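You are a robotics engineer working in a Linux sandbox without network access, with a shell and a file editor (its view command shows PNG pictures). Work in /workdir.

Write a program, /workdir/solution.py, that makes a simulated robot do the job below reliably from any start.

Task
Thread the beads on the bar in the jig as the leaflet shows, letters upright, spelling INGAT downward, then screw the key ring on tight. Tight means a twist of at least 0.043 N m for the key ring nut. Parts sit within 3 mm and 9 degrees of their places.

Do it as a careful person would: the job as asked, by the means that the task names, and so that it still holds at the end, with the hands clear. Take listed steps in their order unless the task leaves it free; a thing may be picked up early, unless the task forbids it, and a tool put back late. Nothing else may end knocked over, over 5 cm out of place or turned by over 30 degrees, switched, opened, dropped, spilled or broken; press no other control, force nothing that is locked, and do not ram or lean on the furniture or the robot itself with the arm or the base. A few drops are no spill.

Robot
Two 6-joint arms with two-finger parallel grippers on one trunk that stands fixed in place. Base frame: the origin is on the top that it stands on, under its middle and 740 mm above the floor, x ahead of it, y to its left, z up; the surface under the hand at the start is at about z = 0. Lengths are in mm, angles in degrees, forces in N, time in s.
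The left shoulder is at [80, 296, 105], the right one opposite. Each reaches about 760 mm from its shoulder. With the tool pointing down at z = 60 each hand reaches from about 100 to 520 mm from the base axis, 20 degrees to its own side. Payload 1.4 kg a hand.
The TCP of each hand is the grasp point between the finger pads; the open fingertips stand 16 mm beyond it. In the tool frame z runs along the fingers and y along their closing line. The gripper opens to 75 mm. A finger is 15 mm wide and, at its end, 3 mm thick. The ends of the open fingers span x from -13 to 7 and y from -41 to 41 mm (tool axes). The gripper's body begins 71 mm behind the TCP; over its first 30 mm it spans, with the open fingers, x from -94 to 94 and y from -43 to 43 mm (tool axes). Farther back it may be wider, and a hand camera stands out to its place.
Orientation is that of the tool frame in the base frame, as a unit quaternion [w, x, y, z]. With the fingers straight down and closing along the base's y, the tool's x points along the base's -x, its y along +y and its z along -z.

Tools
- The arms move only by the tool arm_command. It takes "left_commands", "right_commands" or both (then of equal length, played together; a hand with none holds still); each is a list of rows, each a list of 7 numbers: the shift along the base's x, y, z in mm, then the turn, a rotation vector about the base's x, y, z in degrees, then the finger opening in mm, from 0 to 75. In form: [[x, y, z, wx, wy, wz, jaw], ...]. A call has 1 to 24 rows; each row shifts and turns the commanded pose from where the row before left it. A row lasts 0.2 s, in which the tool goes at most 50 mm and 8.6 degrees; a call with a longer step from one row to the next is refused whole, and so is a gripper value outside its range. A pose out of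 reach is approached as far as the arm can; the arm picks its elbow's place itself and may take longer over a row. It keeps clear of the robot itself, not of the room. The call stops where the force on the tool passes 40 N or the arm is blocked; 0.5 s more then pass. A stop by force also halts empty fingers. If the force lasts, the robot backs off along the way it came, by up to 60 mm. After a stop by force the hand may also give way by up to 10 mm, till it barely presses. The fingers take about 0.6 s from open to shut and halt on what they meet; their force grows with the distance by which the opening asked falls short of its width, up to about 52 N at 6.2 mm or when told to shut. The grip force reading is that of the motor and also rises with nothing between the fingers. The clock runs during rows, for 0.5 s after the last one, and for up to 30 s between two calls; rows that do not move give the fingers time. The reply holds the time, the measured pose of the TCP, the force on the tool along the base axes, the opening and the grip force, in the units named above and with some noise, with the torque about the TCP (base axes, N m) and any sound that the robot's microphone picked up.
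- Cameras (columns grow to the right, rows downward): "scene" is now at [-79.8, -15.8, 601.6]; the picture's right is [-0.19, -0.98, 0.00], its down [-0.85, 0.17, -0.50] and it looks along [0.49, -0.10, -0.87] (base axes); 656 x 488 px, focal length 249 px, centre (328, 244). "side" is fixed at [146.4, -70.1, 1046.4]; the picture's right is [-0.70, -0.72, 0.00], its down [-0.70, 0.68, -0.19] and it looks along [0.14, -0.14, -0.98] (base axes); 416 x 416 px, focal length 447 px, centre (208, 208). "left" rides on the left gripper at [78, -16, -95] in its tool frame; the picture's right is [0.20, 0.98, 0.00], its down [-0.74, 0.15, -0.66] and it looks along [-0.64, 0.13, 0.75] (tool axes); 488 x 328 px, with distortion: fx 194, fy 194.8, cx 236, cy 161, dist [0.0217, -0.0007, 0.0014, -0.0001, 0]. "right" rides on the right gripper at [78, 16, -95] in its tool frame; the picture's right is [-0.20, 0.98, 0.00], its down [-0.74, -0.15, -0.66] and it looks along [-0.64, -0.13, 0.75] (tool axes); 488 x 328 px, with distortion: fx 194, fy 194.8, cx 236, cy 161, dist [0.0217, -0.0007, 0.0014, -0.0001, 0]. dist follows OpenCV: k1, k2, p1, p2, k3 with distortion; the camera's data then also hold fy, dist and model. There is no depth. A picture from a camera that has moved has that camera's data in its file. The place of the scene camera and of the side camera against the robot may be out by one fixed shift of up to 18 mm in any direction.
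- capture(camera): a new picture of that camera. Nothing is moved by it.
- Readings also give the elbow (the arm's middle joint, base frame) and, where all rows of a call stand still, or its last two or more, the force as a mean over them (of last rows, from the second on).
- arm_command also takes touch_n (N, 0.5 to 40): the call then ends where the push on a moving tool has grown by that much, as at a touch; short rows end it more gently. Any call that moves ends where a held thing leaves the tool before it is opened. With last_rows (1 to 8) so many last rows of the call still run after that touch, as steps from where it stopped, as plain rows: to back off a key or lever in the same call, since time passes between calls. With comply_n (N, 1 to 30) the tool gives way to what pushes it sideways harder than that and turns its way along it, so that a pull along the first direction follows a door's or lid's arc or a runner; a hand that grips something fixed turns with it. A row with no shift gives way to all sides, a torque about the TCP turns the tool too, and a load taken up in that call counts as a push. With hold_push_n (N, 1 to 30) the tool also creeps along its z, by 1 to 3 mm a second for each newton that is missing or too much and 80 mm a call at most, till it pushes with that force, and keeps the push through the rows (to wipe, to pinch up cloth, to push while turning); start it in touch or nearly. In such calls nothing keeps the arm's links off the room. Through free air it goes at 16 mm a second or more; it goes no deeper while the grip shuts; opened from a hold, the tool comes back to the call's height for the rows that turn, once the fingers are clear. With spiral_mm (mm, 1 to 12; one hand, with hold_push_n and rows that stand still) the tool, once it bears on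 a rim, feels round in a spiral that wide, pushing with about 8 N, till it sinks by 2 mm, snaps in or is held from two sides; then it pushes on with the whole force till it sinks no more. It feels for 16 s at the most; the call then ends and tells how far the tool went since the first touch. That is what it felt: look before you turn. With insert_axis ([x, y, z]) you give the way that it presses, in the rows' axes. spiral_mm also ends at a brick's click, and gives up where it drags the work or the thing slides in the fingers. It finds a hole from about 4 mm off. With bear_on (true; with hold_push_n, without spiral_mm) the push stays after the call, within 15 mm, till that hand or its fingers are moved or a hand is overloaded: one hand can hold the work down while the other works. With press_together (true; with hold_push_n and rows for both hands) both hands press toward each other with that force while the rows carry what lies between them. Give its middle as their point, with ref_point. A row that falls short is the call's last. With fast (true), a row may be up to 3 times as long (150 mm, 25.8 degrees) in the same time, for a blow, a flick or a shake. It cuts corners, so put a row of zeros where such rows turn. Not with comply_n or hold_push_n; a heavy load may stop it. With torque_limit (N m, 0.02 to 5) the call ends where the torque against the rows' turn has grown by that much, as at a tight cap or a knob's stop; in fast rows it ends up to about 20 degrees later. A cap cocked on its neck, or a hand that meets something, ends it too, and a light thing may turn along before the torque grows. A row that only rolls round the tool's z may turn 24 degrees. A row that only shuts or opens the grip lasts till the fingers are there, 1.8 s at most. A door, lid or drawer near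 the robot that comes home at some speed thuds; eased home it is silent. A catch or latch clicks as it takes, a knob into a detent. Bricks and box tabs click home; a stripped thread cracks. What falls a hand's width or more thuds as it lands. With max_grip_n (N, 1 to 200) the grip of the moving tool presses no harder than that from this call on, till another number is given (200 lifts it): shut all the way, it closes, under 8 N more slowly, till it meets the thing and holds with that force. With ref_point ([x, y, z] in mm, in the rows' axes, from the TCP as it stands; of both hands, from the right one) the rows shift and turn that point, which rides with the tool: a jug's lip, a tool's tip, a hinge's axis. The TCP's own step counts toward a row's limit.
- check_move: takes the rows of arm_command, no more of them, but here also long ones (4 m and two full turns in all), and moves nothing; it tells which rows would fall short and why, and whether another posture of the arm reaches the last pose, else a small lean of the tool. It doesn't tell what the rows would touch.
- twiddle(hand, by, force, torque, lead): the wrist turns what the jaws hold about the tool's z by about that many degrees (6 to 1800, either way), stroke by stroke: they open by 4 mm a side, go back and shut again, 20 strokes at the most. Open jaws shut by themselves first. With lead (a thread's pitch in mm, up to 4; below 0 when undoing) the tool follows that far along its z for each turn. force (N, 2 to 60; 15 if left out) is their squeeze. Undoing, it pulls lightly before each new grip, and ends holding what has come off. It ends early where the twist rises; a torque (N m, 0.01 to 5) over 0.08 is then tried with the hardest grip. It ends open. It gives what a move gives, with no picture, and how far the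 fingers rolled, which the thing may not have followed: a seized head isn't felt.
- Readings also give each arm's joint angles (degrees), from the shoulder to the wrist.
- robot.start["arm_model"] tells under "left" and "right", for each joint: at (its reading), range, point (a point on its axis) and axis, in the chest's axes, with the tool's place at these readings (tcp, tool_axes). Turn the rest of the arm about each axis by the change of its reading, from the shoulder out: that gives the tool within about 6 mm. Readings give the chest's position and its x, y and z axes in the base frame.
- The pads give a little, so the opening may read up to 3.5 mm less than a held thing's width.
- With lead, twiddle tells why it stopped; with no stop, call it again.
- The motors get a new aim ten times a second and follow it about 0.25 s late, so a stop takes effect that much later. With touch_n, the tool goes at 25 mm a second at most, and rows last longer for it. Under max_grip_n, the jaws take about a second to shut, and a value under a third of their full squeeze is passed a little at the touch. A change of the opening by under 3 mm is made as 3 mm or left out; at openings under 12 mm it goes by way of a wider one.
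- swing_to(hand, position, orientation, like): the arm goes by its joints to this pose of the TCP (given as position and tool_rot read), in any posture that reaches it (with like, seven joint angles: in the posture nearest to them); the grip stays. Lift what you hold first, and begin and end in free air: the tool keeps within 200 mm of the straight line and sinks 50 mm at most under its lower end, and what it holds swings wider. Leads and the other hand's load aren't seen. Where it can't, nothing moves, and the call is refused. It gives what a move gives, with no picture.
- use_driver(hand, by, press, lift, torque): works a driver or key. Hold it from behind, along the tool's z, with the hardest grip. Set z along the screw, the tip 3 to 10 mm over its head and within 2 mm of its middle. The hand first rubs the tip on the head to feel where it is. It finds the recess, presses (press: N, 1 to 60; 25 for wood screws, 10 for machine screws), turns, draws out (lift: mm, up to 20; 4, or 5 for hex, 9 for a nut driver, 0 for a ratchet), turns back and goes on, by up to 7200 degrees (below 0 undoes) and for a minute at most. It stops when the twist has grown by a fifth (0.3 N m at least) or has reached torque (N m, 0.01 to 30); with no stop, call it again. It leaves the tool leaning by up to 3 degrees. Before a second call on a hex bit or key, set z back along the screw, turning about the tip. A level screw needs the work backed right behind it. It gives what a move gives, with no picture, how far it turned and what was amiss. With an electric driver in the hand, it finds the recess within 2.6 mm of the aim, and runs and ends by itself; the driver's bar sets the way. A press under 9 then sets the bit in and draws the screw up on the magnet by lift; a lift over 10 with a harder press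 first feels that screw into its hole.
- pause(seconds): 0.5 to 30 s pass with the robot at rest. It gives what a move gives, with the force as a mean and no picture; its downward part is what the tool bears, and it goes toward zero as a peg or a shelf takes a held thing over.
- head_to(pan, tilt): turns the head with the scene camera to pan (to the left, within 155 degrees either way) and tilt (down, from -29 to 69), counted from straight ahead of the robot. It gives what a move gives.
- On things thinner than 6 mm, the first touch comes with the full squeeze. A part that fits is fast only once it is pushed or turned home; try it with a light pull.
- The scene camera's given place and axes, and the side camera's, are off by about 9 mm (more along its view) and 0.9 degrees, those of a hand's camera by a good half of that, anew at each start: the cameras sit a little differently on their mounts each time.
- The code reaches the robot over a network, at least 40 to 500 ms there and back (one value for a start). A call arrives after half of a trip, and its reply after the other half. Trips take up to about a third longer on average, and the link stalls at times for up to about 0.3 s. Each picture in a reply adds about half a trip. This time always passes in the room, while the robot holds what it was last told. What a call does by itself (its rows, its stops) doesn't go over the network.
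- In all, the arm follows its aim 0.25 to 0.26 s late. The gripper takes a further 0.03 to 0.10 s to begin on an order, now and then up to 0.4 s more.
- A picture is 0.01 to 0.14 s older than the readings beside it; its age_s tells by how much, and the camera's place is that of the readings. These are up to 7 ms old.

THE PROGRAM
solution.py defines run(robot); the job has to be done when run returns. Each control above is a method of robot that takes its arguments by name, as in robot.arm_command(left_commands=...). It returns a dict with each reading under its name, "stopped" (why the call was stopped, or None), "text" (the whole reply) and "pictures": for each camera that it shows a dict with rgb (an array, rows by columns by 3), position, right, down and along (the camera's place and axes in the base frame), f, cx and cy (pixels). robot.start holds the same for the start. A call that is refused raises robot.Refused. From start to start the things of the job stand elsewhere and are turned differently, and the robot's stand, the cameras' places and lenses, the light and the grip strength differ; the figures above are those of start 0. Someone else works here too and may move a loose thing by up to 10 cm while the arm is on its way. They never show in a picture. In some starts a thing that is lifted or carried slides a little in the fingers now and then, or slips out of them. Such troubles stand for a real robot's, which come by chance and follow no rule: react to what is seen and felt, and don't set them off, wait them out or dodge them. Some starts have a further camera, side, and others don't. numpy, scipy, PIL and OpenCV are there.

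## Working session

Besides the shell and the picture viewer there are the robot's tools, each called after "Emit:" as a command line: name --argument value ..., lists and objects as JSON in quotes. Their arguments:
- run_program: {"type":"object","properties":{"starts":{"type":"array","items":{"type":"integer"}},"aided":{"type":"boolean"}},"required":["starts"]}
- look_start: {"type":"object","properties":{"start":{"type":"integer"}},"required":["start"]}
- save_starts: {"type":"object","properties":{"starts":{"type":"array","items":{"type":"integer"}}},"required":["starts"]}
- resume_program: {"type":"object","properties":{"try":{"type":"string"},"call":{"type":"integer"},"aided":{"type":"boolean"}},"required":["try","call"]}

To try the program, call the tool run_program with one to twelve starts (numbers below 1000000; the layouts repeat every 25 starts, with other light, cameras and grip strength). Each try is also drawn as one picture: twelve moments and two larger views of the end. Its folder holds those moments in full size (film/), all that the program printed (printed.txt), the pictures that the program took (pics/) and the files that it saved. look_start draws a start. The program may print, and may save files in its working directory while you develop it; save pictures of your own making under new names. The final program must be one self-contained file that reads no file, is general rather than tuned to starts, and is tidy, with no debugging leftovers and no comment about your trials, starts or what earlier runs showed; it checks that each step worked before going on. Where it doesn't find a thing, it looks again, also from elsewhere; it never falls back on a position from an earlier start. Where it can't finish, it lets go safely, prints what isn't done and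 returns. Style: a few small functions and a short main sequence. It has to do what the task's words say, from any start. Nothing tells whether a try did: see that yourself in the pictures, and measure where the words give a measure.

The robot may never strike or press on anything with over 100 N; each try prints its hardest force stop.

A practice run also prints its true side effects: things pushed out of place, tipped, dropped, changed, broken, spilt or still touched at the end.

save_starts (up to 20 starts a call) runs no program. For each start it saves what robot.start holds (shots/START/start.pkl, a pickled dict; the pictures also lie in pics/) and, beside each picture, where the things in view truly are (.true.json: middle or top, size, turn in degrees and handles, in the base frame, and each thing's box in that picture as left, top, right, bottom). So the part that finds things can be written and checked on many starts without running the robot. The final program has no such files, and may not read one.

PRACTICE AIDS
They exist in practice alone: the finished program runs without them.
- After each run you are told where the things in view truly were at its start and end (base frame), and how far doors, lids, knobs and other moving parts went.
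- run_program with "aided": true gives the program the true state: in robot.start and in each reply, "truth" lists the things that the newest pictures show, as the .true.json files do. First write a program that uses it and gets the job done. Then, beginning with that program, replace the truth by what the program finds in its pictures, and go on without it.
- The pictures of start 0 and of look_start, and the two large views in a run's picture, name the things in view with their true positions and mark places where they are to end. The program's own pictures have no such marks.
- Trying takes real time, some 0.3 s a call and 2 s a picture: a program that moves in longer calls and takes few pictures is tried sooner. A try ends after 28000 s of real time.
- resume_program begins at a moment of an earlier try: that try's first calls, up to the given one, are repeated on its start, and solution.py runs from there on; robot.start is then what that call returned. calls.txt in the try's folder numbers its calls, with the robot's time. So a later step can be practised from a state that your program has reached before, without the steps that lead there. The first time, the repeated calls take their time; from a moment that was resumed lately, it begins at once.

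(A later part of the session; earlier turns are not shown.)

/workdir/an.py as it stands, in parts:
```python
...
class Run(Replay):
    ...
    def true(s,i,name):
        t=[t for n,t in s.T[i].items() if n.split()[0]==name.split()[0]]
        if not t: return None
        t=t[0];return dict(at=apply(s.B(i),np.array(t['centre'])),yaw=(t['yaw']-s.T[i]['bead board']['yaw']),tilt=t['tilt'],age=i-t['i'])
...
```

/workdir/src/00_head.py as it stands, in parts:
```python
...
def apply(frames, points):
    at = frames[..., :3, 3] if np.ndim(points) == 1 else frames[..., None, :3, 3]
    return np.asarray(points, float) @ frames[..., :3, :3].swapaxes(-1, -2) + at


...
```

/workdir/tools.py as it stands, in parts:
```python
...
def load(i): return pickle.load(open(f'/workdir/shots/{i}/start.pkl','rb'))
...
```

Emit:
run_program --starts '[100,101,102,103,104,105,106,108,109,112,114,115]' --aided true

```text
start 100: the program ran to its end; ended at 303 s after 197 calls; force stops 0; side effects: none; picture: runs/020_start100/film.png
truly, at the start (base frame, mm): red flower bead middle [401.0, -309.0, 15.0], turned -172.0 degrees; purple letter bead middle [253.0, -38.0, 15.0], turned 131.0 degrees; blue letter bead middle [463.0, -197.0, 15.0], turned 58.0 degrees; green letter bead middle [202.0, -274.0, 7.0], turned 47.0 degrees; yellow letter bead middle [513.0, -246.0, 15.0], turned 58.0 degrees; pink letter bead middle [358.0, -171.0, 15.0], turned 133.0 degrees; white round bead middle [72.0, -70.0, 8.0], turned -133.0 degrees; key ring nut middle [459.0, -478.0, 15.0], turned 126.0 degrees; charm bar middle [318.0, -240.0, 76.0], turned -45.0 degrees; teal letter bead middle [477.0, -308.0, 15.0], turned -55.0 degrees; bead board middle [332.0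, -226.0, 15.0], turned -45.0 degrees; orange letter bead middle [301.0, -124.0, 15.0], turned -48.0 degrees; bead charm leaflet middle [556.0, -69.0, 133.0], turned -42.0 degrees
truly, at the end (base frame, mm): red flower bead middle [318.0, -241.0, 42.0], turned -139.0 degrees; purple letter bead middle [318.0, -241.0, 56.0], turned 136.0 degrees; blue letter bead middle [318.0, -240.0, 70.0], turned 43.0 degrees; green letter bead middle [123.0, -246.0, 7.0], turned 47.0 degrees; yellow letter bead middle [513.0, -246.0, 15.0], turned 58.0 degrees; pink letter bead middle [358.0, -171.0, 15.0], turned 133.0 degrees; white round bead middle [72.0, -70.0, 8.0], turned -133.0 degrees; key ring nut middle [458.0, -476.0, 15.0], turned 126.0 degrees; teal letter bead middle [477.0, -308.0, 15.0], turned -55.0 degrees; bead charm leaflet middle [556.0, -69.0, 133.0], turned -42.0 degrees; charm bar middle [318.0, -240.0, 76.0], turned -45.0 degrees; bead board middle [332.0, -226.0, 15.0], turned -45.0 degrees; orange letter bead middle [301.0, -124.0, 15.0], turned -48.0 degrees
Not done: thread the green bead, thread the yellow bead, thread the pink bead, thread the white bead, thread the key ring, tighten the key ring (the green bead is not to be found).
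calls 198 troubles [(196, 'find', "'the green bead is not to be found'"), (197, 'free_hand', "'out of reach'")]

start 101: the program ran to its end; ended at 945 s after 534 calls; force stops 0; side effects: none; picture: runs/020_start101/film.png
truly, at the start (base frame, mm): red flower bead middle [195.0, 40.0, 15.0], turned 168.0 degrees; purple letter bead middle [359.0, 19.0, 15.0], turned 51.0 degrees; blue letter bead middle [108.0, -47.0, 15.0], turned 106.0 degrees; green letter bead middle [336.0, 88.0, 15.0], turned 99.0 degrees; yellow letter bead middle [367.0, 152.0, 15.0], turned -144.0 degrees; pink letter bead middle [547.0, 149.0, 15.0], turned -63.0 degrees; white round bead middle [227.0, 163.0, 8.0], turned 75.0 degrees; key ring nut middle [306.0, 200.0, 15.0], turned -169.0 degrees; orange letter bead middle [407.0, 88.0, 15.0], turned -138.0 degrees; teal letter bead middle [223.0, -88.0, 15.0], turned -145.0 degrees; charm bar middle [290.0, 71.0, 76.0], turned -135.0 degrees; bead board middle [304.0, 57.0, 15.0], turned -135.0 degrees; bead charm leaflet middle [554.0, -88.0, 133.0], turned -131.0 degrees
truly, at the end (base frame, mm): red flower bead middle [290.0, 71.0, 42.0], turned 167.0 degrees; purple letter bead middle [289.0, 71.0, 56.0], turned 134.0 degrees; blue letter bead middle [291.0, 71.0, 70.0], turned 134.0 degrees; green letter bead middle [290.0, 71.0, 84.0], turned 44.0 degrees; yellow letter bead middle [291.0, 70.0, 98.0], turned -137.0 degrees; pink letter bead middle [291.0, 71.0, 112.0], turned -46.0 degrees; white round bead middle [291.0, 71.0, 126.0], turned 135.0 degrees; key ring nut middle [290.0, 71.0, 154.0], turned -50.0 degrees; charm bar middle [290.0, 71.0, 76.0], turned -138.0 degrees;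 bead board middle [304.0, 56.0, 15.0], turned -135.0 degrees; orange letter bead middle [407.0, 88.0, 15.0], turned -138.0 degrees; teal letter bead middle [223.0, -89.0, 15.0], turned -145.0 degrees; bead charm leaflet middle [554.0, -88.0, 133.0], turned -131.0 degrees
The beads are on the bar and the key ring is tight.
calls 535 troubles []

start 102: the program ran to its end; ended at 1102 s after 590 calls; force stops 0; side effects: none; picture: runs/020_start102/film.png
truly, at the start (base frame, mm): red flower bead middle [518.0, -192.0, 15.0], turned 28.0 degrees; purple letter bead middle [147.0, 10.0, 7.0], turned 127.0 degrees; blue letter bead middle [507.0, -466.0, 7.0], turned -138.0 degrees; green letter bead middle [420.0, -161.0, 15.0], turned 30.0 degrees; yellow letter bead middle [182.0, -49.0, 15.0], turned -58.0 degrees; pink letter bead middle [256.0, -181.0, 15.0], turned 137.0 degrees; white round bead middle [427.0, -385.0, 15.0], turned 114.0 degrees; key ring nut middle [392.0, -292.0, 15.0], turned 166.0 degrees; charm bar middle [354.0, -205.0, 76.0], turned -45.0 degrees; teal letter bead middle [513.0, -272.0, 15.0], turned -55.0 degrees; bead board middle [368.0, -191.0, 15.0], turned -45.0 degrees; orange letter bead middle [336.0, -88.0, 15.0], turned -48.0 degrees; bead charm leaflet middle [565.0, -32.0, 133.0], turned -45.0 degrees
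truly, at the end (base frame, mm): red flower bead middle [354.0, -205.0, 42.0], turned -41.0 degrees; purple letter bead middle [353.0, -205.0, 56.0], turned 34.0 degrees; blue letter bead middle [353.0, -205.0, 70.0], turned -51.0 degrees; green letter bead middle [354.0, -205.0, 84.0], turned 126.0 degrees; yellow letter bead middle [354.0, -205.0, 98.0], turned -54.0 degrees; pink letter bead middle [354.0, -205.0, 112.0], turned 123.0 degrees; white round bead middle [354.0, -205.0, 126.0], turned 101.0 degrees; key ring nut middle [354.0, -205.0, 154.0], turned 12.0 degrees; charm bar middle [354.0, -205.0, 76.0], turned -48.0 degrees; bead board middle [368.0, -191.0, 15.0], turned -45.0 degrees; orange letter bead middle [336.0, -88.0, 15.0], turned -48.0 degrees; teal letter bead middle [513.0, -272.0, 15.0], turned -55.0 degrees; bead charm leaflet middle [565.0, -32.0, 133.0], turned -45.0 degrees
The beads are on the bar and the key ring is tight.
calls 591 troubles []

start 103: the program ran to its end; ended at 498 s after 341 calls; force stops 0; side effects: none; picture: runs/020_start103/film.png
truly, at the start (base frame, mm): red flower bead middle [331.0, -55.0, 15.0], turned 2.0 degrees; purple letter bead middle [209.0, 90.0, 15.0], turned -29.0 degrees; blue letter bead middle [375.0, 43.0, 15.0], turned -55.0 degrees; green letter bead middle [353.0, 227.0, 15.0], turned -124.0 degrees; yellow letter bead middle [182.0, -181.0, 15.0], turned 32.0 degrees; pink letter bead middle [491.0, 196.0, 15.0], turned -150.0 degrees; white round bead middle [409.0, 312.0, 15.0], turned 97.0 degrees; key ring nut middle [68.0, -73.0, 15.0], turned -148.0 degrees; orange letter bead middle [407.0, 88.0, 15.0], turned -138.0 degrees; charm bar middle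 [290.0, 71.0, 76.0], turned -135.0 degrees; teal letter bead middle [223.0, -88.0, 15.0], turned -145.0 degrees; bead board middle [304.0, 57.0, 15.0], turned -135.0 degrees; bead charm leaflet middle [516.0, -124.0, 133.0], turned -131.0 degrees
truly, at the end (base frame, mm): red flower bead middle [290.0, 71.0, 42.0], turned -24.0 degrees; purple letter bead middle [290.0, 71.0, 56.0], turned 46.0 degrees; blue letter bead middle [290.0, 71.0, 70.0], turned 42.0 degrees; green letter bead middle [290.0, 70.0, 84.0], turned -138.0 degrees; yellow letter bead middle [182.0, -181.0, 15.0], turned 32.0 degrees; pink letter bead middle [491.0, 196.0, 15.0], turned -150.0 degrees; white round bead middle [409.0, 312.0, 15.0], turned 97.0 degrees; key ring nut middle [70.0, -72.0, 15.0], turned -147.0 degrees; teal letter bead middle [223.0, -88.0, 15.0], turned -145.0 degrees; bead board middle [304.0, 57.0, 15.0], turned -135.0 degrees; charm bar middle [290.0, 71.0, 76.0], turned -135.0 degrees; bead charm leaflet middle [516.0, -124.0, 133.0], turned -131.0 degrees; orange letter bead middle [407.0, 88.0, 15.0], turned -138.0 degrees
Not done: thread the yellow bead, thread the pink bead, thread the white bead, thread the key ring, tighten the key ring (the left arm was stopped: None).
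calls 342 troubles [(202, 'take', "'the fingers do not close well on the yellow bead'"), (207, 'approach', "'the left arm was stopped: None'"), (216, 'approach', "'the left arm was stopped: None'"), (227, 'take', "'the fingers do not close well on the yellow bead'"), (233, 'approach', "'the left arm was stopped: None'"), (239, 'approach', "'the left arm was stopped: None'"), (251, 'take', "'the fingers do not close well on the yellow bead'"), (256, 'approach', "'the left arm was stopped: None'"), (268, 'take', "'the fingers do not close well on the yellow bead'"), (279, 'take', "'the fingers do not close well on the yellow bead'"), (290, 'take', "'the fingers do not close well on the yellow bead'"), (300, 'take', "'the fingers do not close well on the yellow bead'"), (308, 'approach', "'the left arm was stopped: None'"), (319, 'take', "'the fingers do not close well on the yellow bead'"), (329, 'take', "'the fingers do not close well on the yellow bead'"), (337, 'approach', "'the left arm was stopped: None'")]

start 104: the program ran to its end; ended at 817 s after 440 calls; force stops 0; side effects: none; picture: runs/020_start104/film.png
truly, at the start (base frame, mm): red flower bead middle [267.0, 20.0, 15.0], turned 36.0 degrees; purple letter bead middle [430.0, 30.0, 15.0], turned 105.0 degrees; blue letter bead middle [100.0, 34.0, 7.0], turned 178.0 degrees; green letter bead middle [274.0, 188.0, 15.0], turned -100.0 degrees; yellow letter bead middle [206.0, 30.0, 15.0], turned 56.0 degrees; pink letter bead middle [491.0, 161.0, 15.0], turned -3.0 degrees; white round bead middle [307.0, -10.0, 15.0], turned 114.0 degrees; key ring nut middle [215.0, 125.0, 15.0], turned 164.0 degrees; orange letter bead middle [407.0, 88.0, 15.0], turned -138.0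 degrees; charm bar middle [290.0, 71.0, 76.0], turned -135.0 degrees; bead board middle [304.0, 57.0, 15.0], turned -135.0 degrees; teal letter bead middle [223.0, -88.0, 15.0], turned -145.0 degrees; bead charm leaflet middle [538.0, -94.0, 133.0], turned -140.0 degrees
truly, at the end (base frame, mm): red flower bead middle [289.0, 71.0, 42.0], turned 52.0 degrees; purple letter bead middle [397.0, 244.0, 15.0], turned -174.0 degrees; blue letter bead middle [100.0, 34.0, 7.0], turned 178.0 degrees; green letter bead middle [275.0, 188.0, 15.0], turned -100.0 degrees; yellow letter bead middle [206.0, 30.0, 15.0], turned 56.0 degrees; pink letter bead middle [491.0, 161.0, 15.0], turned -3.0 degrees; white round bead middle [307.0, -10.0, 15.0], turned 114.0 degrees; key ring nut middle [217.0, 124.0, 15.0], turned 164.0 degrees; orange letter bead middle [407.0, 88.0, 15.0], turned -138.0 degrees; charm bar middle [290.0, 70.0, 76.0], turned -135.0 degrees; bead board middle [304.0, 56.0, 15.0], turned -135.0 degrees; teal letter bead middle [223.0, -89.0, 15.0], turned -145.0 degrees; bead charm leaflet middle [538.0, -94.0, 133.0], turned -140.0 degrees
Not done: thread the purple bead, thread the blue bead, thread the green bead, thread the yellow bead, thread the pink bead, thread the white bead, thread the key ring, tighten the key ring (the purple bead has moved).
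calls 441 troubles [(110, 'thread', "'the purple bead does not go on the bar'"), (364, 'approach', "'the purple bead has moved'")]

start 105: the program ran to its end; ended at 143 s after 110 calls; force stops 0; side effects: none; picture: runs/020_start105/film.png
truly, at the start (base frame, mm): red flower bead middle [491.0, -293.0, 15.0], turned 129.0 degrees; purple letter bead middle [474.0, -112.0, 15.0], turned -35.0 degrees; blue letter bead middle [690.0, -291.0, 9.0], turned -135.0 degrees; green letter bead middle [408.0, -101.0, 15.0], turned 29.0 degrees; yellow letter bead middle [337.0, -10.0, 15.0], turned 98.0 degrees; pink letter bead middle [194.0, -93.0, 15.0], turned -166.0 degrees; white round bead middle [220.0, -21.0, 15.0], turned 141.0 degrees; key ring nut middle [397.0, -278.0, 15.0], turned -170.0 degrees; charm bar middle [389.0, -170.0, 76.0], turned -45.0 degrees; bead board middle [403.0, -156.0, 15.0], turned -45.0 degrees; teal letter bead middle [548.0, -237.0, 15.0], turned -55.0 degrees; orange letter bead middle [371.0, -53.0, 15.0], turned -48.0 degrees; bead charm leaflet middle [605.0, 1.0, 133.0], turned -51.0 degrees
truly, at the end (base frame, mm): red flower bead middle [389.0, -170.0, 42.0], turned 134.0 degrees; purple letter bead middle [389.0, -170.0, 56.0], turned 49.0 degrees; blue letter bead middle [690.0, -291.0, 9.0], turned -135.0 degrees; green letter bead middle [408.0, -101.0, 15.0], turned 29.0 degrees; yellow letter bead middle [337.0, -10.0, 15.0], turned 98.0 degrees; pink letter bead middle [194.0, -93.0, 15.0], turned -167.0 degrees; white round bead middle [220.0, -20.0, 15.0], turned 141.0 degrees; key ring nut middle [399.0, -278.0, 15.0], turned -170.0 degrees; teal letter bead middle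 [548.0, -237.0, 15.0], turned -55.0 degrees; bead charm leaflet middle [605.0, 1.0, 133.0], turned -51.0 degrees; bead board middle [403.0, -155.0, 15.0], turned -45.0 degrees; charm bar middle [389.0, -170.0, 76.0], turned -45.0 degrees; orange letter bead middle [371.0, -53.0, 15.0], turned -48.0 degrees
Traceback (most recent call last):
  File "solution.py", line 1314, in run
    try: main(r)
         ~~~~^^^
  File "solution.py", line 1393, in main
    ROBOT[0]=robot;job(robot)
                   ~~~^^^^^^^
  File "solution.py", line 1287, in run
    bring_on_bar(bench, part)
    ~~~~~~~~~~~~^^^^^^^^^^^^^
  File "solution.py", line 1367, in g
    r=f(*a,**k);R.note('call',name,i,before,[plain(x) for x in a],plain(r),None,time.process_time()-t);return r
  File "solution.py", line 1237, in bring_on_bar
    fetch(bench, arm, part)
    ~~~~~^^^^^^^^^^^^^^^^^^
  File "solution.py", line 1224, in fetch
    plan = best_plan(bench, arm, part)
  File "solution.py", line 1367, in g
    r=f(*a,**k);R.note('call',name,i,before,[plain(x) for x in a],plain(r),None,time.process_time()-t);return r
  File "solution.py", line 1111, in best_plan
    plans.append(planner(bench, arm, part))
                 ~~~~~~~^^^^^^^^^^^^^^^^^^
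  File "solution.py", line 1086, in plan_moving
    return plan_setting_down(bench, arm, part, grasps, taking, jaw, part.flips(part.pose))
  File "solution.py", line 1054, in plan_setting_down
    picked, pitch = lattice(np.flatnonzero(taking > (EASY if taking.max() > EASY else 0)), span(-40, 45, 5)).T
                                                             ~~~~~~~~~~^^
ValueError: zero-size array to reduction operation maximum which has no identity

start 106: the program ran to its end; ended at 185 s after 159 calls; force stops 0; side effects: none; picture: runs/020_start106/film.png
truly, at the start (base frame, mm): red flower bead middle [518.0, -394.0, 15.0], turned -44.0 degrees; purple letter bead middle [182.0, 33.0, 7.0], turned 173.0 degrees; blue letter bead middle [536.0, -351.0, 15.0], turned -101.0 degrees; green letter bead middle [336.0, -56.0, 11.0], turned -87.0 degrees; yellow letter bead middle [247.0, -20.0, 15.0], turned 106.0 degrees; pink letter bead middle [177.0, -252.0, 7.0], turned -118.0 degrees; white round bead middle [349.0, -355.0, 15.0], turned 132.0 degrees; key ring nut middle [222.0, -227.0, 15.0], turned 1.0 degrees; charm bar middle [318.0, -240.0, 76.0], turned -45.0 degrees; teal letter bead middle [477.0, -308.0, 15.0], turned -55.0 degrees; bead board middle [332.0, -226.0, 15.0], turned -45.0 degrees; orange letter bead middle [301.0, -124.0, 15.0], turned -48.0 degrees; bead charm leaflet middle [480.0, 3.0, 133.0], turned -46.0 degrees
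truly, at the end (base frame, mm): red flower bead middle [318.0, -241.0, 42.0], turned -49.0 degrees; purple letter bead middle [318.0, -240.0, 56.0], turned 45.0 degrees; blue letter bead middle [318.0, -241.0, 70.0], turned -44.0 degrees; green letter bead middle [336.0, -56.0, 11.0], turned -86.0 degrees; yellow letter bead middle [248.0, -20.0, 15.0], turned 106.0 degrees; pink letter bead middle [177.0, -252.0, 7.0], turned -118.0 degrees; white round bead middle [349.0, -355.0, 15.0], turned 132.0 degrees; key ring nut middle [224.0, -227.0, 15.0], turned 1.0 degrees; orange letter bead middle [301.0, -124.0, 15.0], turned -48.0 degrees; bead charm leaflet middle [480.0, 3.0, 133.0], turned -46.0 degrees; bead board middle [333.0, -226.0, 15.0], turned -45.0 degrees; charm bar middle [318.0, -241.0, 76.0], turned -45.0 degrees; teal letter bead middle [477.0, -308.0, 15.0], turned -55.0 degrees
Traceback (most recent call last):
  File "solution.py", line 1314, in run
    try: main(r)
         ~~~~^^^
  File "solution.py", line 1393, in main
    ROBOT[0]=robot;job(robot)
                   ~~~^^^^^^^
  File "solution.py", line 1287, in run
    bring_on_bar(bench, part)
    ~~~~~~~~~~~~^^^^^^^^^^^^^
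  File "solution.py", line 1367, in g
    r=f(*a,**k);R.note('call',name,i,before,[plain(x) for x in a],plain(r),None,time.process_time()-t);return r
  File "solution.py", line 1237, in bring_on_bar
    fetch(bench, arm, part)
    ~~~~~^^^^^^^^^^^^^^^^^^
  File "solution.py", line 1224, in fetch
    plan = best_plan(bench, arm, part)
  File "solution.py", line 1367, in g
    r=f(*a,**k);R.note('call',name,i,before,[plain(x) for x in a],plain(r),None,time.process_time()-t);return r
  File "solution.py", line 1111, in best_plan
    plans.append(planner(bench, arm, part))
                 ~~~~~~~^^^^^^^^^^^^^^^^^^
  File "solution.py", line 1086, in plan_moving
    return plan_setting_down(bench, arm, part, grasps, taking, jaw, part.flips(part.pose))
  File "solution.py", line 1054, in plan_setting_down
    picked, pitch = lattice(np.flatnonzero(taking > (EASY if taking.max() > EASY else 0)), span(-40, 45, 5)).T
                                                             ~~~~~~~~~~^^
ValueError: zero-size array to reduction operation maximum which has no identity

start 108: the program ran to its end; ended at 956 s after 568 calls; force stops 0; side effects: none; picture: runs/020_start108/film.png
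truly, at the start (base frame, mm): red flower bead middle [289.0, -175.0, 15.0], turned 107.0 degrees; purple letter bead middle [397.0, -76.0, 15.0], turned -136.0 degrees; blue letter bead middle [459.0, -482.0, 7.0], turned -149.0 degrees; green letter bead middle [134.0, -36.0, 15.0], turned -87.0 degrees; yellow letter bead middle [255.0, -154.0, 15.0], turned 28.0 degrees; pink letter bead middle [229.0, -81.0, 15.0], turned 174.0 degrees; white round bead middle [389.0, -13.0, 7.0], turned 68.0 degrees; key ring nut middle [507.0, -419.0, 15.0], turned -98.0 degrees; charm bar middle [354.0, -205.0, 76.0], turned -45.0 degrees; teal letter bead middle [513.0, -272.0, 15.0], turned -55.0 degrees; bead board middle [368.0, -191.0, 15.0], turned -45.0 degrees; orange letter bead middle [336.0, -88.0, 15.0], turned -48.0 degrees; bead charm leaflet middle [523.0, 12.0, 133.0], turned -41.0 degrees
truly, at the end (base frame, mm): red flower bead middle [354.0, -205.0, 42.0], turned 82.0 degrees; purple letter bead middle [353.0, -205.0, 56.0], turned -26.0 degrees; blue letter bead middle [354.0, -206.0, 70.0], turned 27.0 degrees; green letter bead middle [354.0, -205.0, 84.0], turned -63.0 degrees; yellow letter bead middle [354.0, -205.0, 98.0], turned -153.0 degrees; pink letter bead middle [354.0, -205.0, 112.0], turned -153.0 degrees; white round bead middle [354.0, -205.0, 126.0], turned 144.0 degrees; key ring nut middle [354.0, -205.0, 154.0], turned -167.0 degrees; charm bar middle [354.0, -205.0, 76.0], turned -48.0 degrees; bead board middle [368.0, -191.0, 15.0], turned -45.0 degrees; orange letter bead middle [336.0, -88.0, 15.0], turned -48.0 degrees; teal letter bead middle [513.0, -272.0, 15.0], turned -55.0 degrees; bead charm leaflet middle [523.0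, 13.0, 133.0], turned -41.0 degrees
The beads are on the bar and the key ring is tight.
calls 569 troubles []

start 109: the program ran to its end; ended at 872 s after 516 calls; force stops 0; side effects: none; picture: runs/020_start109/film.png
truly, at the start (base frame, mm): red flower bead middle [418.0, -329.0, 15.0], turned -136.0 degrees; purple letter bead middle [259.0, -88.0, 15.0], turned -99.0 degrees; blue letter bead middle [383.0, -397.0, 7.0], turned -149.0 degrees; green letter bead middle [447.0, -109.0, 15.0], turned 63.0 degrees; yellow letter bead middle [215.0, -62.0, 15.0], turned -151.0 degrees; pink letter bead middle [338.0, -153.0, 15.0], turned 118.0 degrees; white round bead middle [232.0, -191.0, 15.0], turned -103.0 degrees; key ring nut middle [504.0, -457.0, 9.0], turned -110.0 degrees; charm bar middle [354.0, -205.0, 76.0], turned -45.0 degrees; teal letter bead middle [513.0, -272.0, 15.0], turned -55.0 degrees; bead board middle [368.0, -191.0, 15.0], turned -45.0 degrees; orange letter bead middle [336.0, -88.0, 15.0], turned -48.0 degrees; bead charm leaflet middle [591.0, -29.0, 133.0], turned -43.0 degrees
truly, at the end (base frame, mm): red flower bead middle [354.0, -206.0, 42.0], turned 153.0 degrees; purple letter bead middle [354.0, -205.0, 56.0], turned -167.0 degrees; blue letter bead middle [354.0, -205.0, 70.0], turned 109.0 degrees; green letter bead middle [354.0, -205.0, 84.0], turned 107.0 degrees; yellow letter bead middle [354.0, -205.0, 98.0], turned -163.0 degrees; pink letter bead middle [354.0, -205.0, 112.0], turned 102.0 degrees; white round bead middle [354.0, -205.0, 126.0], turned -133.0 degrees; key ring nut middle [354.0, -205.0, 154.0], turned -165.0 degrees; charm bar middle [354.0, -205.0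, 76.0], turned -48.0 degrees; bead board middle [368.0, -191.0, 15.0], turned -45.0 degrees; orange letter bead middle [336.0, -88.0, 15.0], turned -48.0 degrees; teal letter bead middle [513.0, -272.0, 15.0], turned -55.0 degrees; bead charm leaflet middle [591.0, -29.0, 133.0], turned -43.0 degrees
The beads are on the bar and the key ring is tight.
calls 517 troubles [(29, 'thread', "'the right arm was stopped: stopped in row 13 (right hand): the held thing left the tool; the commanded pose is now the measured one'")]

start 112: the program ran to its end; ended at 1178 s after 709 calls; force stops 0; side effects: none; picture: runs/020_start112/film.png
truly, at the start (base frame, mm): red flower bead middle [371.0, -142.0, 8.0], turned 178.0 degrees; purple letter bead middle [216.0, 118.0, 15.0], turned -19.0 degrees; blue letter bead middle [309.0, 153.0, 15.0], turned 105.0 degrees; green letter bead middle [182.0, 428.0, 15.0], turned 74.0 degrees; yellow letter bead middle [376.0, 222.0, 15.0], turned -42.0 degrees; pink letter bead middle [332.0, 78.0, 15.0], turned 78.0 degrees; white round bead middle [303.0, 339.0, 15.0], turned -90.0 degrees; key ring nut middle [198.0, 8.0, 15.0], turned -40.0 degrees; orange letter bead middle [325.0, 250.0, 15.0], turned -93.0 degrees; bead charm leaflet middle [535.0, 242.0, 133.0], turned -89.0 degrees; charm bar middle [255.0, 155.0, 76.0], turned -90.0 degrees; bead board middle [275.0, 155.0, 15.0], turned -90.0 degrees; teal letter bead middle [320.0, -5.0, 15.0], turned -100.0 degrees
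truly, at the end (base frame, mm): red flower bead middle [255.0, 155.0, 42.0], turned 50.0 degrees; purple letter bead middle [255.0, 155.0, 56.0], turned 110.0 degrees; blue letter bead middle [255.0, 154.0, 70.0], turned 109.0 degrees; green letter bead middle [255.0, 155.0, 84.0], turned 109.0 degrees; yellow letter bead middle [255.0, 154.0, 98.0], turned 21.0 degrees; pink letter bead middle [255.0, 154.0, 112.0], turned 111.0 degrees; white round bead middle [118.0, 411.0, 8.0], turned -98.0 degrees; key ring nut middle [255.0, 155.0, 154.0], turned -64.0 degrees; charm bar middle [255.0, 155.0, 76.0], turned -93.0 degrees; bead board middle [275.0, 155.0, 15.0], turned -90.0 degrees; orange letter bead middle [325.0, 250.0, 15.0], turned -93.0 degrees; teal letter bead middle [320.0, -5.0, 15.0], turned -100.0 degrees; bead charm leaflet middle [535.0, 242.0, 133.0], turned -89.0 degrees
The beads are on the bar and the key ring is tight.
calls 710 troubles [(45, 'thread', "'the red bead does not go on the bar'"), (132, 'thread', "'the left arm was stopped: stopped in row 12 (left hand): the held thing left the tool; the commanded pose is now the measured one'")]

start 114: the program ran to its end; ended at 1095 s after 674 calls; force stops 0; side effects: none; picture: runs/020_start114/film.png
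truly, at the start (base frame, mm): red flower bead middle [476.0, -288.0, 15.0], turned -21.0 degrees; purple letter bead middle [170.0, -175.0, 7.0], turned 106.0 degrees; blue letter bead middle [254.0, -210.0, 15.0], turned -118.0 degrees; green letter bead middle [471.0, -109.0, 7.0], turned -64.0 degrees; yellow letter bead middle [427.0, -344.0, 15.0], turned -3.0 degrees; pink letter bead middle [383.0, -197.0, 15.0], turned 123.0 degrees; white round bead middle [234.0, -121.0, 15.0], turned -60.0 degrees; key ring nut middle [460.0, -159.0, 15.0], turned -71.0 degrees; teal letter bead middle [477.0, -237.0, 15.0], turned -55.0 degrees; charm bar middle [318.0, -170.0, 76.0], turned -45.0 degrees; bead board middle [332.0, -156.0, 15.0], turned -45.0 degrees; orange letter bead middle [301.0, -53.0, 15.0], turned -48.0 degrees; bead charm leaflet middle [509.0, 31.0, 133.0], turned -46.0 degrees
truly, at the end (base frame, mm): red flower bead middle [319.0, -170.0, 42.0], turned -121.0 degrees; purple letter bead middle [318.0, -169.0, 56.0], turned -141.0 degrees; blue letter bead middle [319.0, -169.0, 70.0], turned -52.0 degrees; green letter bead middle [319.0, -170.0, 84.0], turned -50.0 degrees; yellow letter bead middle [319.0, -169.0, 98.0], turned 34.0 degrees; pink letter bead middle [319.0, -169.0, 112.0], turned -143.0 degrees; white round bead middle [319.0, -169.0, 126.0], turned -64.0 degrees; key ring nut middle [319.0, -170.0, 154.0], turned -166.0 degrees; charm bar middle [319.0, -170.0, 76.0], turned -47.0 degrees; bead board middle [333.0, -155.0, 15.0], turned -45.0 degrees; orange letter bead middle [301.0, -53.0, 15.0], turned -48.0 degrees; teal letter bead middle [478.0, -237.0, 15.0], turned -55.0 degrees; bead charm leaflet middle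 [509.0, 31.0, 133.0], turned -46.0 degrees
The beads are on the bar and the key ring is tight.
calls 675 troubles [(116, 'thread', "'the purple bead does not go on the bar'")]

start 115: the program ran to its end; ended at 1062 s after 617 calls; force stops 0; side effects: charm round on the floor; picture: runs/020_start115/film.png
truly, at the start (base frame, mm): red flower bead middle [428.0, -334.0, 15.0], turned -104.0 degrees; purple letter bead middle [342.0, -62.0, 15.0], turned -162.0 degrees; blue letter bead middle [528.0, -247.0, 15.0], turned -127.0 degrees; green letter bead middle [138.0, 21.0, 15.0], turned 44.0 degrees; yellow letter bead middle [339.0, -257.0, 15.0], turned -157.0 degrees; pink letter bead middle [383.0, -106.0, 15.0], turned 160.0 degrees; white round bead middle [254.0, 40.0, 15.0], turned 26.0 degrees; key ring nut middle [585.0, -310.0, 7.0], turned 138.0 degrees; teal letter bead middle [477.0, -237.0, 15.0], turned -55.0 degrees; charm bar middle [318.0, -170.0, 76.0], turned -45.0 degrees; bead board middle [332.0, -156.0, 15.0], turned -45.0 degrees; orange letter bead middle [301.0, -53.0, 15.0], turned -48.0 degrees; bead charm leaflet middle [542.0, -23.0, 133.0], turned -46.0 degrees
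truly, at the end (base frame, mm): red flower bead middle [319.0, -170.0, 42.0], turned -29.0 degrees; purple letter bead middle [318.0, -170.0, 56.0], turned 54.0 degrees; blue letter bead middle [318.0, -170.0, 70.0], turned -127.0 degrees; green letter bead middle [318.0, -170.0, 84.0], turned -33.0 degrees; yellow letter bead middle [318.0, -170.0, 98.0], turned -119.0 degrees; pink letter bead middle [318.0, -170.0, 112.0], turned -117.0 degrees; white round bead middle [46.0, -651.0, -733.0], turned -35.0 degrees; key ring nut middle [318.0, -170.0, 154.0], turned -168.0 degrees; charm bar middle [318.0, -170.0, 76.0], turned -48.0 degrees; bead board middle [332.0, -156.0, 15.0], turned -45.0 degrees; orange letter bead middle [301.0, -53.0, 15.0], turned -48.0 degrees; teal letter bead middle [477.0, -237.0, 15.0], turned -55.0 degrees; bead charm leaflet middle [542.0, -23.0, 133.0], turned -46.0 degrees
The beads are on the bar and the key ring is tight.
calls 618 troubles []
```

```bash
cd /workdir; python3 - <<'E'
import pickle
log,_=pickle.load(open('runs/018_start6/log.pkl','rb'))
for i,(n,k,r) in enumerate(log):
    for l in r['text'].split('\n'):
        if 'out of reach' in l: print(i,l)
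E
```

```text
37 right hand out of reach, approached as far as the arm can: row 5 (row 5: the arm would meet the robot's body; short by 5.0 mm and 2.0 degrees)
39 right hand out of reach, approached as far as the arm can: row 1 (row 1: the arm would meet the robot's body; short by 7.0 mm and 2.0 degrees)
41 right hand out of reach, approached as far as the arm can: row 1 (row 1: the arm would meet the robot's body; short by 5.0 mm and 2.0 degrees)
```

```bash
cd /workdir && cat > v4.py <<'E'
from an import *
for run in sys.argv[1:]:
    R=Run(run);print(run)
    for n in R.calls:
        i,_,f,i0,before,after,r,exc,cpu=n
        if f=='take' and not exc: held=after[1]['held'];op=after[1]['opening'];i1=i;T0=after[1]['tool']
        if f=='check_load':
            a=after[1];t=R.true(i,a['load']);c=12.6*Z*(a['load']=='key ring')
            d=apply(inv(a['tool']),t['at'])-apply(held,c);tilt=np.degrees(np.arccos((a['tool']@held)[2,2]))
            if norm(d)>2 or abs(tilt-t['tilt'])>4: print('  ',i1,i,a['load'],'slide(tool)',d,'world',a['tool'][:3,:3]@d,'tilt',tilt.round(),t['tilt'],'open',op,a['opening'],'held',held[:3,3],'age',t['age'])
        if exc and f=='thread': print('  ',i,exc[:90])
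E
python3 v4.py $(ls runs | grep ^020)
```

```text
020_start100
   31 33 red bead slide(tool) [-2.7 -0.3 -0.5] world [1.6 2.  0.9] tilt 0.0 0 open 16.6 16.6 held [ 0.8 -0.  13. ] age 0
   31 38 red bead slide(tool) [-2.7 -0.7 -0.6] world [1.9 1.9 0.8] tilt 3.0 3 open 16.6 16.6 held [ 0.8 -0.  13. ] age 0
   31 49 red bead slide(tool) [-4.2 -0.6 -0.2] world [2.6 3.3 0.7] tilt 2.0 2 open 16.6 15.6 held [ 0.8 -0.  13. ] age 0
   65 67 purple bead slide(tool) [-4.  -1.  -0.1] world [1.  4.  0.7] tilt 1.0 1 open 13.8 13.8 held [ 0.6 -0.  12.3] age 0
   65 80 purple bead slide(tool) [-4.9 -1.2 -0.8] world [1.6 4.7 1.4] tilt 3.0 2 open 13.8 13.8 held [ 0.6 -0.  12.3] age 0
   65 91 purple bead slide(tool) [-4.8 -0.8 -0.7] world [0.9 4.7 1.3] tilt 2.0 1 open 13.8 13.8 held [ 0.6 -0.  12.3] age 0
   113 115 blue bead slide(tool) [-3.9 -1.3  0.7] world [1.3 4.  0. ] tilt 0.0 1 open 13.8 13.8 held [ 1.9 -0.  13.8] age 0
   113 128 blue bead slide(tool) [-3.9 -1.   0.3] world [0.7 4.  0.2] tilt 3.0 2 open 13.8 13.8 held [ 1.9 -0.  13.8] age 0
   113 147 blue bead slide(tool) [-2.9 -1.5 -0.8] world [1.4 2.8 1.3] tilt 1.0 3 open 13.8 13.8 held [ 1.9 -0.  13.8] age 0
020_start101
   28 30 red bead slide(tool) [-2.1 -0.4  0.5] world [ 1.4  1.7 -0. ] tilt 0.0 0 open 15.6 15.6 held [ 1.3 -0.  12.8] age 0
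   28 51 red bead slide(tool) [-2.1 -0.   0.4] world [1.  1.9 0.1] tilt 2.0 2 open 15.6 15.6 held [ 1.3 -0.  12.8] age 0
   107 109 blue bead slide(tool) [-3.  0.  1.] world [-0.   3.1  0. ] tilt 1.0 2 open 13.6 13.6 held [13.1 -0.  11.1] age 0
   107 115 blue bead slide(tool) [-3.   0.4  0.6] world [-0.3  3.   0.4] tilt 1.0 1 open 13.6 13.6 held [13.1 -0.  11.1] age 0
   107 123 blue bead slide(tool) [-3.9  0.5  0.7] world [-0.5  3.9  0.5] tilt 2.0 2 open 13.6 13.6 held [13.1 -0.  11.1] age 0
   138 140 green bead slide(tool) [-2.1  0.4  0.1] world [ 0.2  2.1 -0.3] tilt 1.0 2 open 13.9 13.9 held [ 4.3 -0.  12.9] age 0
   197 199 yellow bead slide(tool) [-2.  -0.2 -1.8] world [0.1 1.5 2.2] tilt 1.0 0 open 13.9 13.9 held [ 1.7 -0.  13. ] age 0
   228 230 pink bead slide(tool) [-2.   0.3 -0.8] world [-0.3  1.6  1.5] tilt 0.0 0 open 13.9 13.9 held [ 1.1 -0.  13. ] age 0
   228 232 pink bead slide(tool) [-1.9 -0.1 -0.9] world [0.1 1.6 1.4] tilt 3.0 2 open 13.9 13.9 held [ 1.1 -0.  13. ] age 0
   228 240 pink bead slide(tool) [-2.4  0.2 -0.7] world [-0.2  2.1  1.4] tilt 2.0 2 open 13.9 13.9 held [ 1.1 -0.  13. ] age 0
   253 255 white bead slide(tool) [-3.4  0.4 -0.2] world [-2.  -2.8  0.4] tilt 89.0 88 open 15.0 15.0 held [ 0.8 -0.  12.8] age 0
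   271 274 white bead slide(tool) [ 0.1 -0.1  1.1] world [-0.5 -0.6 -0.9] tilt 6.0 156 open 15.3 15.3 held [ 0.6 -0.  12.2] age 0
   300 302 white bead slide(tool) [-0.2  0.1  0.9] world [ 0.1  0.4 -0.8] tilt 0.0 180 open 15.3 15.3 held [ 0.7  0.  11.7] age 0
   300 315 white bead slide(tool) [-0.2  0.   1.1] world [ 0.2  0.3 -1. ] tilt 3.0 177 open 15.3 15.3 held [ 0.7  0.  11.7] age 0
   300 334 white bead slide(tool) [0.6 0.5 1. ] world [-0.6 -0.1 -1.1] tilt 2.0 177 open 15.3 15.3 held [ 0.7  0.  11.7] age 0
   348 351 key ring slide(tool) [-2.4  0.5  1.5] world [-0.2 -1.2 -2.6] tilt 10.0 10 open 12.9 12.9 held [ 2.8  0.  11.5] age 0
   368 382 key ring slide(tool) [1.8 0.4 0. ] world [-0.3 -1.8 -0.5] tilt 5.0 0 open 13.3 13.3 held [ 1.4  0.  12.7] age 0
020_start102
   39 41 red bead slide(tool) [-0.7 -0.5  1.7] world [ 1.   0.8 -1.5] tilt 1.0 6 open 16.4 15.5 held [ 0.8 -0.  11.9] age 0
   126 128 purple bead slide(tool) [-2.  -0.3  0.3] world [0.3 2.  0.2] tilt 1.0 0 open 13.6 13.6 held [ 0.4 -0.  13.8] age 0
   169 172 blue bead slide(tool) [-2.1 -0.2 -0.4] world [0.2 2.  0.9] tilt 1.0 1 open 13.6 13.6 held [ 0.3  0.  12.3] age 0
   169 174 blue bead slide(tool) [-2.2 -0.1  0.1] world [0.1 2.2 0.3] tilt 3.0 3 open 13.6 13.6 held [ 0.3  0.  12.3] age 0
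   169 193 blue bead slide(tool) [-1.8 -0.8  0.4] world [ 0.7  1.9 -0.1] tilt 3.0 3 open 13.6 13.6 held [ 0.3  0.  12.3] age 0
   254 256 yellow bead slide(tool) [-2.1 -0.3 -0.6] world [0.3 1.9 1.1] tilt 1.0 1 open 13.6 13.6 held [ 0.9 -0.  13.3] age 0
   254 269 yellow bead slide(tool) [-2.2 -0.7 -0.9] world [0.9 1.9 1.4] tilt 3.0 2 open 13.6 13.6 held [ 0.9 -0.  13.3] age 0
   335 337 white bead slide(tool) [-3.7 -0.   1.3] world [ 2.8  2.7 -0.2] tilt 0.0 2 open 15.2 15.2 held [ 2.1 -0.  13.2] age 0
   335 350 white bead slide(tool) [-3.7  0.3  1. ] world [ 2.5  2.9 -0.2] tilt 3.0 5 open 15.2 15.2 held [ 2.1 -0.  13.2] age 0
   335 369 white bead slide(tool) [-3.7 -0.7  0.8] world [3.3 2.  0.1] tilt 2.0 2 open 15.2 15.2 held [ 2.1 -0.  13.2] age 0
   385 387 key ring slide(tool) [-2.2  0.4  0.6] world [-1.9 -1.4  0. ] tilt 89.0 89 open 13.0 13.0 held [-0.   0.  13.6] age 0
020_start103
   29 31 red bead slide(tool) [-3.2 -0.5  0.8] world [ 2.1  2.6 -0.3] tilt 1.0 0 open 16.0 16.0 held [ 0.4 -0.  12.4] age 0
   29 44 red bead slide(tool) [-2.8 -0.4  1.1] world [ 1.7  2.5 -0.8] tilt 4.0 3 open 16.0 16.0 held [ 0.4 -0.  12.4] age 0
   29 63 red bead slide(tool) [-2.9 -0.7  0.7] world [ 2.2  2.1 -0.2] tilt 3.0 2 open 16.0 16.0 held [ 0.4 -0.  12.4] age 0
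   129 163 blue bead slide(tool) [-0.2 -1.4 -2.3] world [ 1.4 -0.1  2.3] tilt 3.0 1 open 13.8 13.8 held [ 0.6  0.  13.6] age 0
   176 178 green bead slide(tool) [-1.9 -1.  -0.6] world [1.  1.8 0.9] tilt 1.0 0 open 13.8 13.8 held [ 1.3 -0.  13.6] age 0
   176 189 green bead slide(tool) [-1.5 -1.3 -0.6] world [1.3 1.4 0.8] tilt 2.0 2 open 13.8 13.8 held [ 1.3 -0.  13.6] age 0
020_start104
   39 41 red bead slide(tool) [-0.6  1.7 -1. ] world [0.4 1.7 1.1] tilt 0.0 2 open 16.3 16.3 held [ 1.1  0.  12.2] age 0
   110 Trouble('the purple bead does not go on the bar')
   152 155 purple bead slide(tool) [-0.1  0.   0.4] world [ 0.2  0.1 -0.4] tilt 94.0 86 open 13.7 13.7 held [ 3.4  0.  12.6] age 0
   187 190 purple bead slide(tool) [-1.9 -1.2  0.2] world [1.8 0.6 1.2] tilt 91.0 169 open 13.7 13.7 held [ 1.4  0.  12.9] age 0
   274 277 purple bead slide(tool) [0.3 0.3 1.2] world [ 0.8  0.5 -0.9] tilt 100.0 79 open 13.7 13.7 held [ 0.5  0.  13.6] age 0
   305 308 purple bead slide(tool) [-5.9  0.1  5.8] world [-0.3 -0.5 -8.2] tilt 3.0 5 open 13.7 13.7 held [ 2.7  0.  12.3] age 0
   325 328 purple bead slide(tool) [-2.1  0.3  2. ] world [-0.4 -0.5 -2.8] tilt 100.0 80 open 13.7 13.7 held [ 1.5  0.  13.2] age 0
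   408 411 purple bead slide(tool) [-1.6  0.3 -1.3] world [-0.3  0.3  2.1] tilt 11.0 11 open 13.7 13.7 held [ 0.3 -0.  13.4] age 0
   430 433 purple bead slide(tool) [-0.7  0.4  2.2] world [ 0.9  0.4 -2.1] tilt 90.0 89 open 13.7 13.7 held [ 0.9 -0.  13.2] age 0
020_start105
020_start106
   66 68 purple bead slide(tool) [-2.7 -0.8  0.3] world [ 1.8  2.  -0.9] tilt 180.0 10 open 13.8 13.8 held [-0.2  0.1 17.1] age 0
   119 121 blue bead slide(tool) [ 3.4 -0.8  0.5] world [ 0.8 -3.2 -1.4] tilt 1.0 0 open 13.8 13.8 held [-1.7  0.  12.6] age 0
   119 134 blue bead slide(tool) [ 2.8 -0.6  0.7] world [ 0.8 -2.5 -1.4] tilt 3.0 3 open 13.8 13.8 held [-1.7  0.  12.6] age 0
   119 153 blue bead slide(tool) [ 2.6 -0.6  0.5] world [ 0.4 -2.4 -1.1] tilt 3.0 3 open 13.8 13.8 held [-1.7  0.  12.6] age 0
020_start108
   34 52 red bead slide(tool) [-1.2 -0.5 -1.6] world [0.9 0.6 1.8] tilt 2.0 3 open 16.4 16.4 held [ 0.8 -0.  13.1] age 0
   64 66 purple bead slide(tool) [ 2.5 -0.1 -0.1] world [ 0.1 -2.5 -0.3] tilt 0.0 0 open 13.6 13.6 held [ 1.9 -0.  12.7] age 0
   64 69 purple bead slide(tool) [ 2.5 -0.1 -0.8] world [ 0.2 -2.6  0.5] tilt 2.0 3 open 13.6 13.6 held [ 1.9 -0.  12.7] age 0
   64 84 purple bead slide(tool) [ 2.1 -0.6 -0.8] world [ 0.5 -2.2  0.4] tilt 2.0 2 open 13.6 13.6 held [ 1.9 -0.  12.7] age 0
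   107 110 blue bead slide(tool) [-0.  -0.2  3.6] world [ 2.3  0.7 -2.6] tilt 10.0 10 open 13.6 13.6 held [ 0.6 -0.  13.7] age 0
   174 176 green bead slide(tool) [-3.  -0.4 -0.4] world [0.4 2.9 0.9] tilt 1.0 1 open 13.6 13.6 held [ 0.4 -0.  12.8] age 0
   174 189 green bead slide(tool) [-2.4  0.5  0.1] world [-0.4  2.4  0.1] tilt 4.0 3 open 13.6 13.6 held [ 0.4 -0.  12.8] age 0
   174 201 green bead slide(tool) [-2.6  0.1 -0.7] world [-0.2  2.4  1. ] tilt 2.0 1 open 13.6 13.6 held [ 0.4 -0.  12.8] age 0
   311 313 white bead slide(tool) [ 3.5  0.1 -1.9] world [ 0.9 -3.9  0.3] tilt 0.0 179 open 15.0 15.0 held [-0.1 -0.  13.2] age 0
   311 326 white bead slide(tool) [ 3.4  0.5 -1.4] world [ 1.  -3.6 -0.2] tilt 0.0 179 open 15.0 15.0 held [-0.1 -0.  13.2] age 0
   311 345 white bead slide(tool) [ 3.6 -0.5 -1.5] world [ 1.8 -3.5 -0.1] tilt 5.0 174 open 15.0 15.0 held [-0.1 -0.  13.2] age 0
020_start109
   29 Trouble('the right arm was stopped: stopped in row 13 (right hand): the held thing left th
   53 55 red bead slide(tool) [ 0.8 -0.8  0.7] world [ 0.4 -0.9 -0.8] tilt 1.0 180 open 16.4 16.4 held [ 1.1 -0.  11.7] age 0
   53 61 red bead slide(tool) [ 0.6 -0.8  0.7] world [ 0.4 -0.9 -0.7] tilt 2.0 178 open 16.4 16.4 held [ 1.1 -0.  11.7] age 0
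   53 69 red bead slide(tool) [ 0.2 -0.8 -0.3] world [ 0.6 -0.7  0.3] tilt 3.0 177 open 16.4 16.4 held [ 1.1 -0.  11.7] age 0
   330 333 key ring slide(tool) [-1.9 -0.9  0.6] world [-0.6 -1.5 -1.5] tilt 11.0 7 open 13.4 13.4 held [ 2.8  0.  12.1] age 0
   348 375 key ring slide(tool) [ 0.7 -0.8  0.2] world [ 0.4 -1.  -0.4] tilt 4.0 0 open 13.4 13.4 held [-0.   0.  12.6] age 0
020_start112
   31 33 red bead slide(tool) [1.8 0.3 1. ] world [-1.2 -0.4 -1.7] tilt 1.0 93 open 15.5 15.5 held [-0.   0.  12.8] age 0
   31 38 red bead slide(tool) [2.3 0.5 0.3] world [-2.1 -0.5 -1.1] tilt 2.0 95 open 15.5 15.5 held [-0.   0.  12.8] age 0
   31 45 red bead slide(tool) [1.8 0.2 0.9] world [-1.2 -0.4 -1.6] tilt 2.0 90 open 15.5 15.5 held [-0.   0.  12.8] age 0
   45 Trouble('the red bead does not go on the bar')
   31 48 red bead slide(tool) [ 2.4 -0.4 -0. ] world [-2.  -1.1 -0.9] tilt 2.0 94 open 15.5 15.5 held [-0.   0.  12.8] age 0
   80 83 red bead slide(tool) [ 2.8 -0.   1.7] world [-2.5 -0.6 -2. ] tilt 89.0 89 open 15.5 15.5 held [ 1.6 -0.  12.3] age 0
   132 Trouble('the left arm was stopped: stopped in row 12 (left hand): the held thing left the 
   441 443 white bead slide(tool) [-2.  -0.4 -0.3] world [1.3 1.5 0.6] tilt 0.0 2 open 15.1 15.1 held [-0.1 -0.  12.6] age 0
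   441 460 white bead slide(tool) [-1.7  0.2 -2.1] world [0.5 1.3 2.3] tilt 1.0 62 open 15.1 15.3 held [-0.1 -0.  12.6] age 0
   533 535 key ring slide(tool) [-2.  -0.5 -0.3] world [1.7 0.9 1. ] tilt 0.0 1 open 13.1 13.1 held [ 1.9 -0.  12.4] age 0
   533 545 key ring slide(tool) [-2.4  0.   0.7] world [1.7 1.8 0.1] tilt 2.0 2 open 13.1 13.1 held [ 1.9 -0.  12.4] age 0
020_start114
   72 74 purple bead slide(tool) [0.9 0.3 0.8] world [-0.7 -0.4 -0.9] tilt 179.0 1 open 13.6 13.6 held [ 0.  -0.  17.4] age 0
   116 Trouble('the purple bead does not go on the bar')
   151 161 purple bead slide(tool) [-1.7 -1.2  0. ] world [1.2 1.6 0.3] tilt 3.0 3 open 13.8 13.8 held [ 1.4 -0.  12.3] age 0
   227 230 green bead slide(tool) [ 4.9  1.  -2.1] world [5.4 0.6 0.2] tilt 89.0 90 open 13.8 13.8 held [ 0.1  0.  13.4] age 0
   329 341 yellow bead slide(tool) [-1.3 -1.7  0.2] world [1.7 1.3 0.1] tilt 2.0 2 open 13.7 13.7 held [ 2.   0.  11.5] age 0
   364 374 pink bead slide(tool) [-0.3 -1.6 -1.2] world [1.6 0.1 1.2] tilt 2.0 3 open 13.8 13.8 held [ 1.7  0.  12.4] age 0
   395 407 white bead slide(tool) [-2.1 -1.   0.1] world [1.6 1.7 0.1] tilt 2.0 2 open 15.8 15.8 held [ 0.5  0.  12.6] age 0
   395 422 white bead slide(tool) [-1.6 -1.4  0.2] world [ 1.9  1.2 -0.1] tilt 3.0 3 open 15.8 15.8 held [ 0.5  0.  12.6] age 0
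   434 436 key ring slide(tool) [ 0.7 -1.7 -0.8] world [ 1.6 -1.   0.8] tilt 90.0 90 open 13.0 13.0 held [ 1.8 -0.  12.1] age 0
   473 476 key ring slide(tool) [-2.8 -0.4 -0.7] world [ 1.5 -2.2 -1.1] tilt 10.0 10 open 13.0 13.0 held [ 4.7  0.  12.2] age 0
   502 504 key ring slide(tool) [ 2.5 -0.7 -0.3] world [-0.6 -2.5 -0.5] tilt 0.0 1 open 13.4 13.4 held [-0.4  0.  12.9] age 0
   502 511 key ring slide(tool) [ 2.3 -0.4 -0.7] world [-0.9 -2.3  0. ] tilt 2.0 3 open 13.4 13.4 held [-0.4  0.  12.9] age 0
   502 524 key ring slide(tool) [ 2.9 -1.2 -0.7] world [-0.5 -3.1 -0. ] tilt 3.0 0 open 13.4 13.4 held [-0.4  0.  12.9] age 0
020_start115
   37 52 red bead slide(tool) [-2.  -0.3  0.3] world [ 0.   2.  -0.1] tilt 3.0 3 open 16.4 16.4 held [ 1.5  0.  12.8] age 0
   83 85 purple bead slide(tool) [ 0.6 -0.4 -1.3] world [0.2 0.4 1.4] tilt 101.0 79 open 13.7 13.7 held [ 1.5  0.  13.4] age 0
   123 125 purple bead slide(tool) [-2.8 -0.8 -0.2] world [0.8 2.7 0.6] tilt 0.0 0 open 13.7 13.7 held [ 1.1  0.  13. ] age 0
   123 138 purple bead slide(tool) [-2.2 -0.9 -0.5] world [0.6 2.3 0.7] tilt 3.0 3 open 13.7 13.7 held [ 1.1  0.  13. ] age 0
   123 156 purple bead slide(tool) [-2.4 -0.6 -0.8] world [0.7 2.3 1.1] tilt 3.0 3 open 13.7 13.7 held [ 1.1  0.  13. ] age 0
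   172 174 blue bead slide(tool) [ 1.9 -0.7  3.1] world [ 0.7 -1.4 -3.3] tilt 0.0 1 open 13.5 13.5 held [ 1.1 -0.  13. ] age 0
   172 187 blue bead slide(tool) [ 2.4 -0.4  3. ] world [ 0.3 -2.1 -3.2] tilt 3.0 4 open 13.5 13.5 held [ 1.1 -0.  13. ] age 0
   172 202 blue bead slide(tool) [ 2.5 -0.   2.6] world [ 0.1 -2.2 -2.9] tilt 3.0 3 open 13.5 13.5 held [ 1.1 -0.  13. ] age 0
   215 217 green bead slide(tool) [-3.2 -0.8  0.4] world [0.8 3.2 0.2] tilt 1.0 2 open 13.9 13.9 held [ 1.4  0.  13.2] age 0
   215 230 green bead slide(tool) [-3.2 -0.6  0.1] world [0.6 3.1 0.4] tilt 2.0 1 open 13.9 13.9 held [ 1.4  0.  13.2] age 0
   215 239 green bead slide(tool) [-2.7 -0.  -0.2] world [0.1 2.6 0.5] tilt 1.0 0 open 13.9 13.9 held [ 1.4  0.  13.2] age 0
   251 253 yellow bead slide(tool) [-3.   0.  -1.3] world [-0.   2.7  1.7] tilt 0.0 1 open 13.9 13.9 held [ 1.8 -0.  13.1] age 0
   251 263 yellow bead slide(tool) [-2.6 -0.5 -1.5] world [0.5 2.4 1.8] tilt 3.0 2 open 13.9 13.9 held [ 1.8 -0.  13.1] age 0
   251 271 yellow bead slide(tool) [-3.1 -0.4 -0.8] world [0.4 3.  1.2] tilt 2.0 2 open 13.9 13.9 held [ 1.8 -0.  13.1] age 0
   285 287 pink bead slide(tool) [-2.3 -0.3  0.7] world [ 0.3  2.4 -0.3] tilt 0.0 0 open 13.9 13.9 held [ 1.7  0.  12.7] age 0
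   285 296 pink bead slide(tool) [-2.1 -0.6  0.4] world [ 0.7  2.2 -0.1] tilt 2.0 2 open 13.9 13.9 held [ 1.7  0.  12.7] age 0
   285 306 pink bead slide(tool) [-2.2 -1.   0.8] world [ 1.1  2.2 -0.4] tilt 3.0 2 open 13.9 13.9 held [ 1.7  0.  12.7] age 0
   322 356 white bead slide(tool) [-0.3  0.4 -1.7] world [-0.2  0.4  1.7] tilt 6.0 35 open 15.5 14.9 held [ 1.4 -0.  12.5] age 0
   428 430 key ring slide(tool) [-1.7 -0.3  1.3] world [ 1.3  1.6 -0.7] tilt 0.0 0 open 13.5 13.3 held [ 0.  0. 13.] age 0
   428 443 key ring slide(tool) [-2. -0.  1.] world [ 1.1  1.9 -0.4] tilt 3.0 3 open 13.5 13.3 held [ 0.  0. 13.] age 0
```

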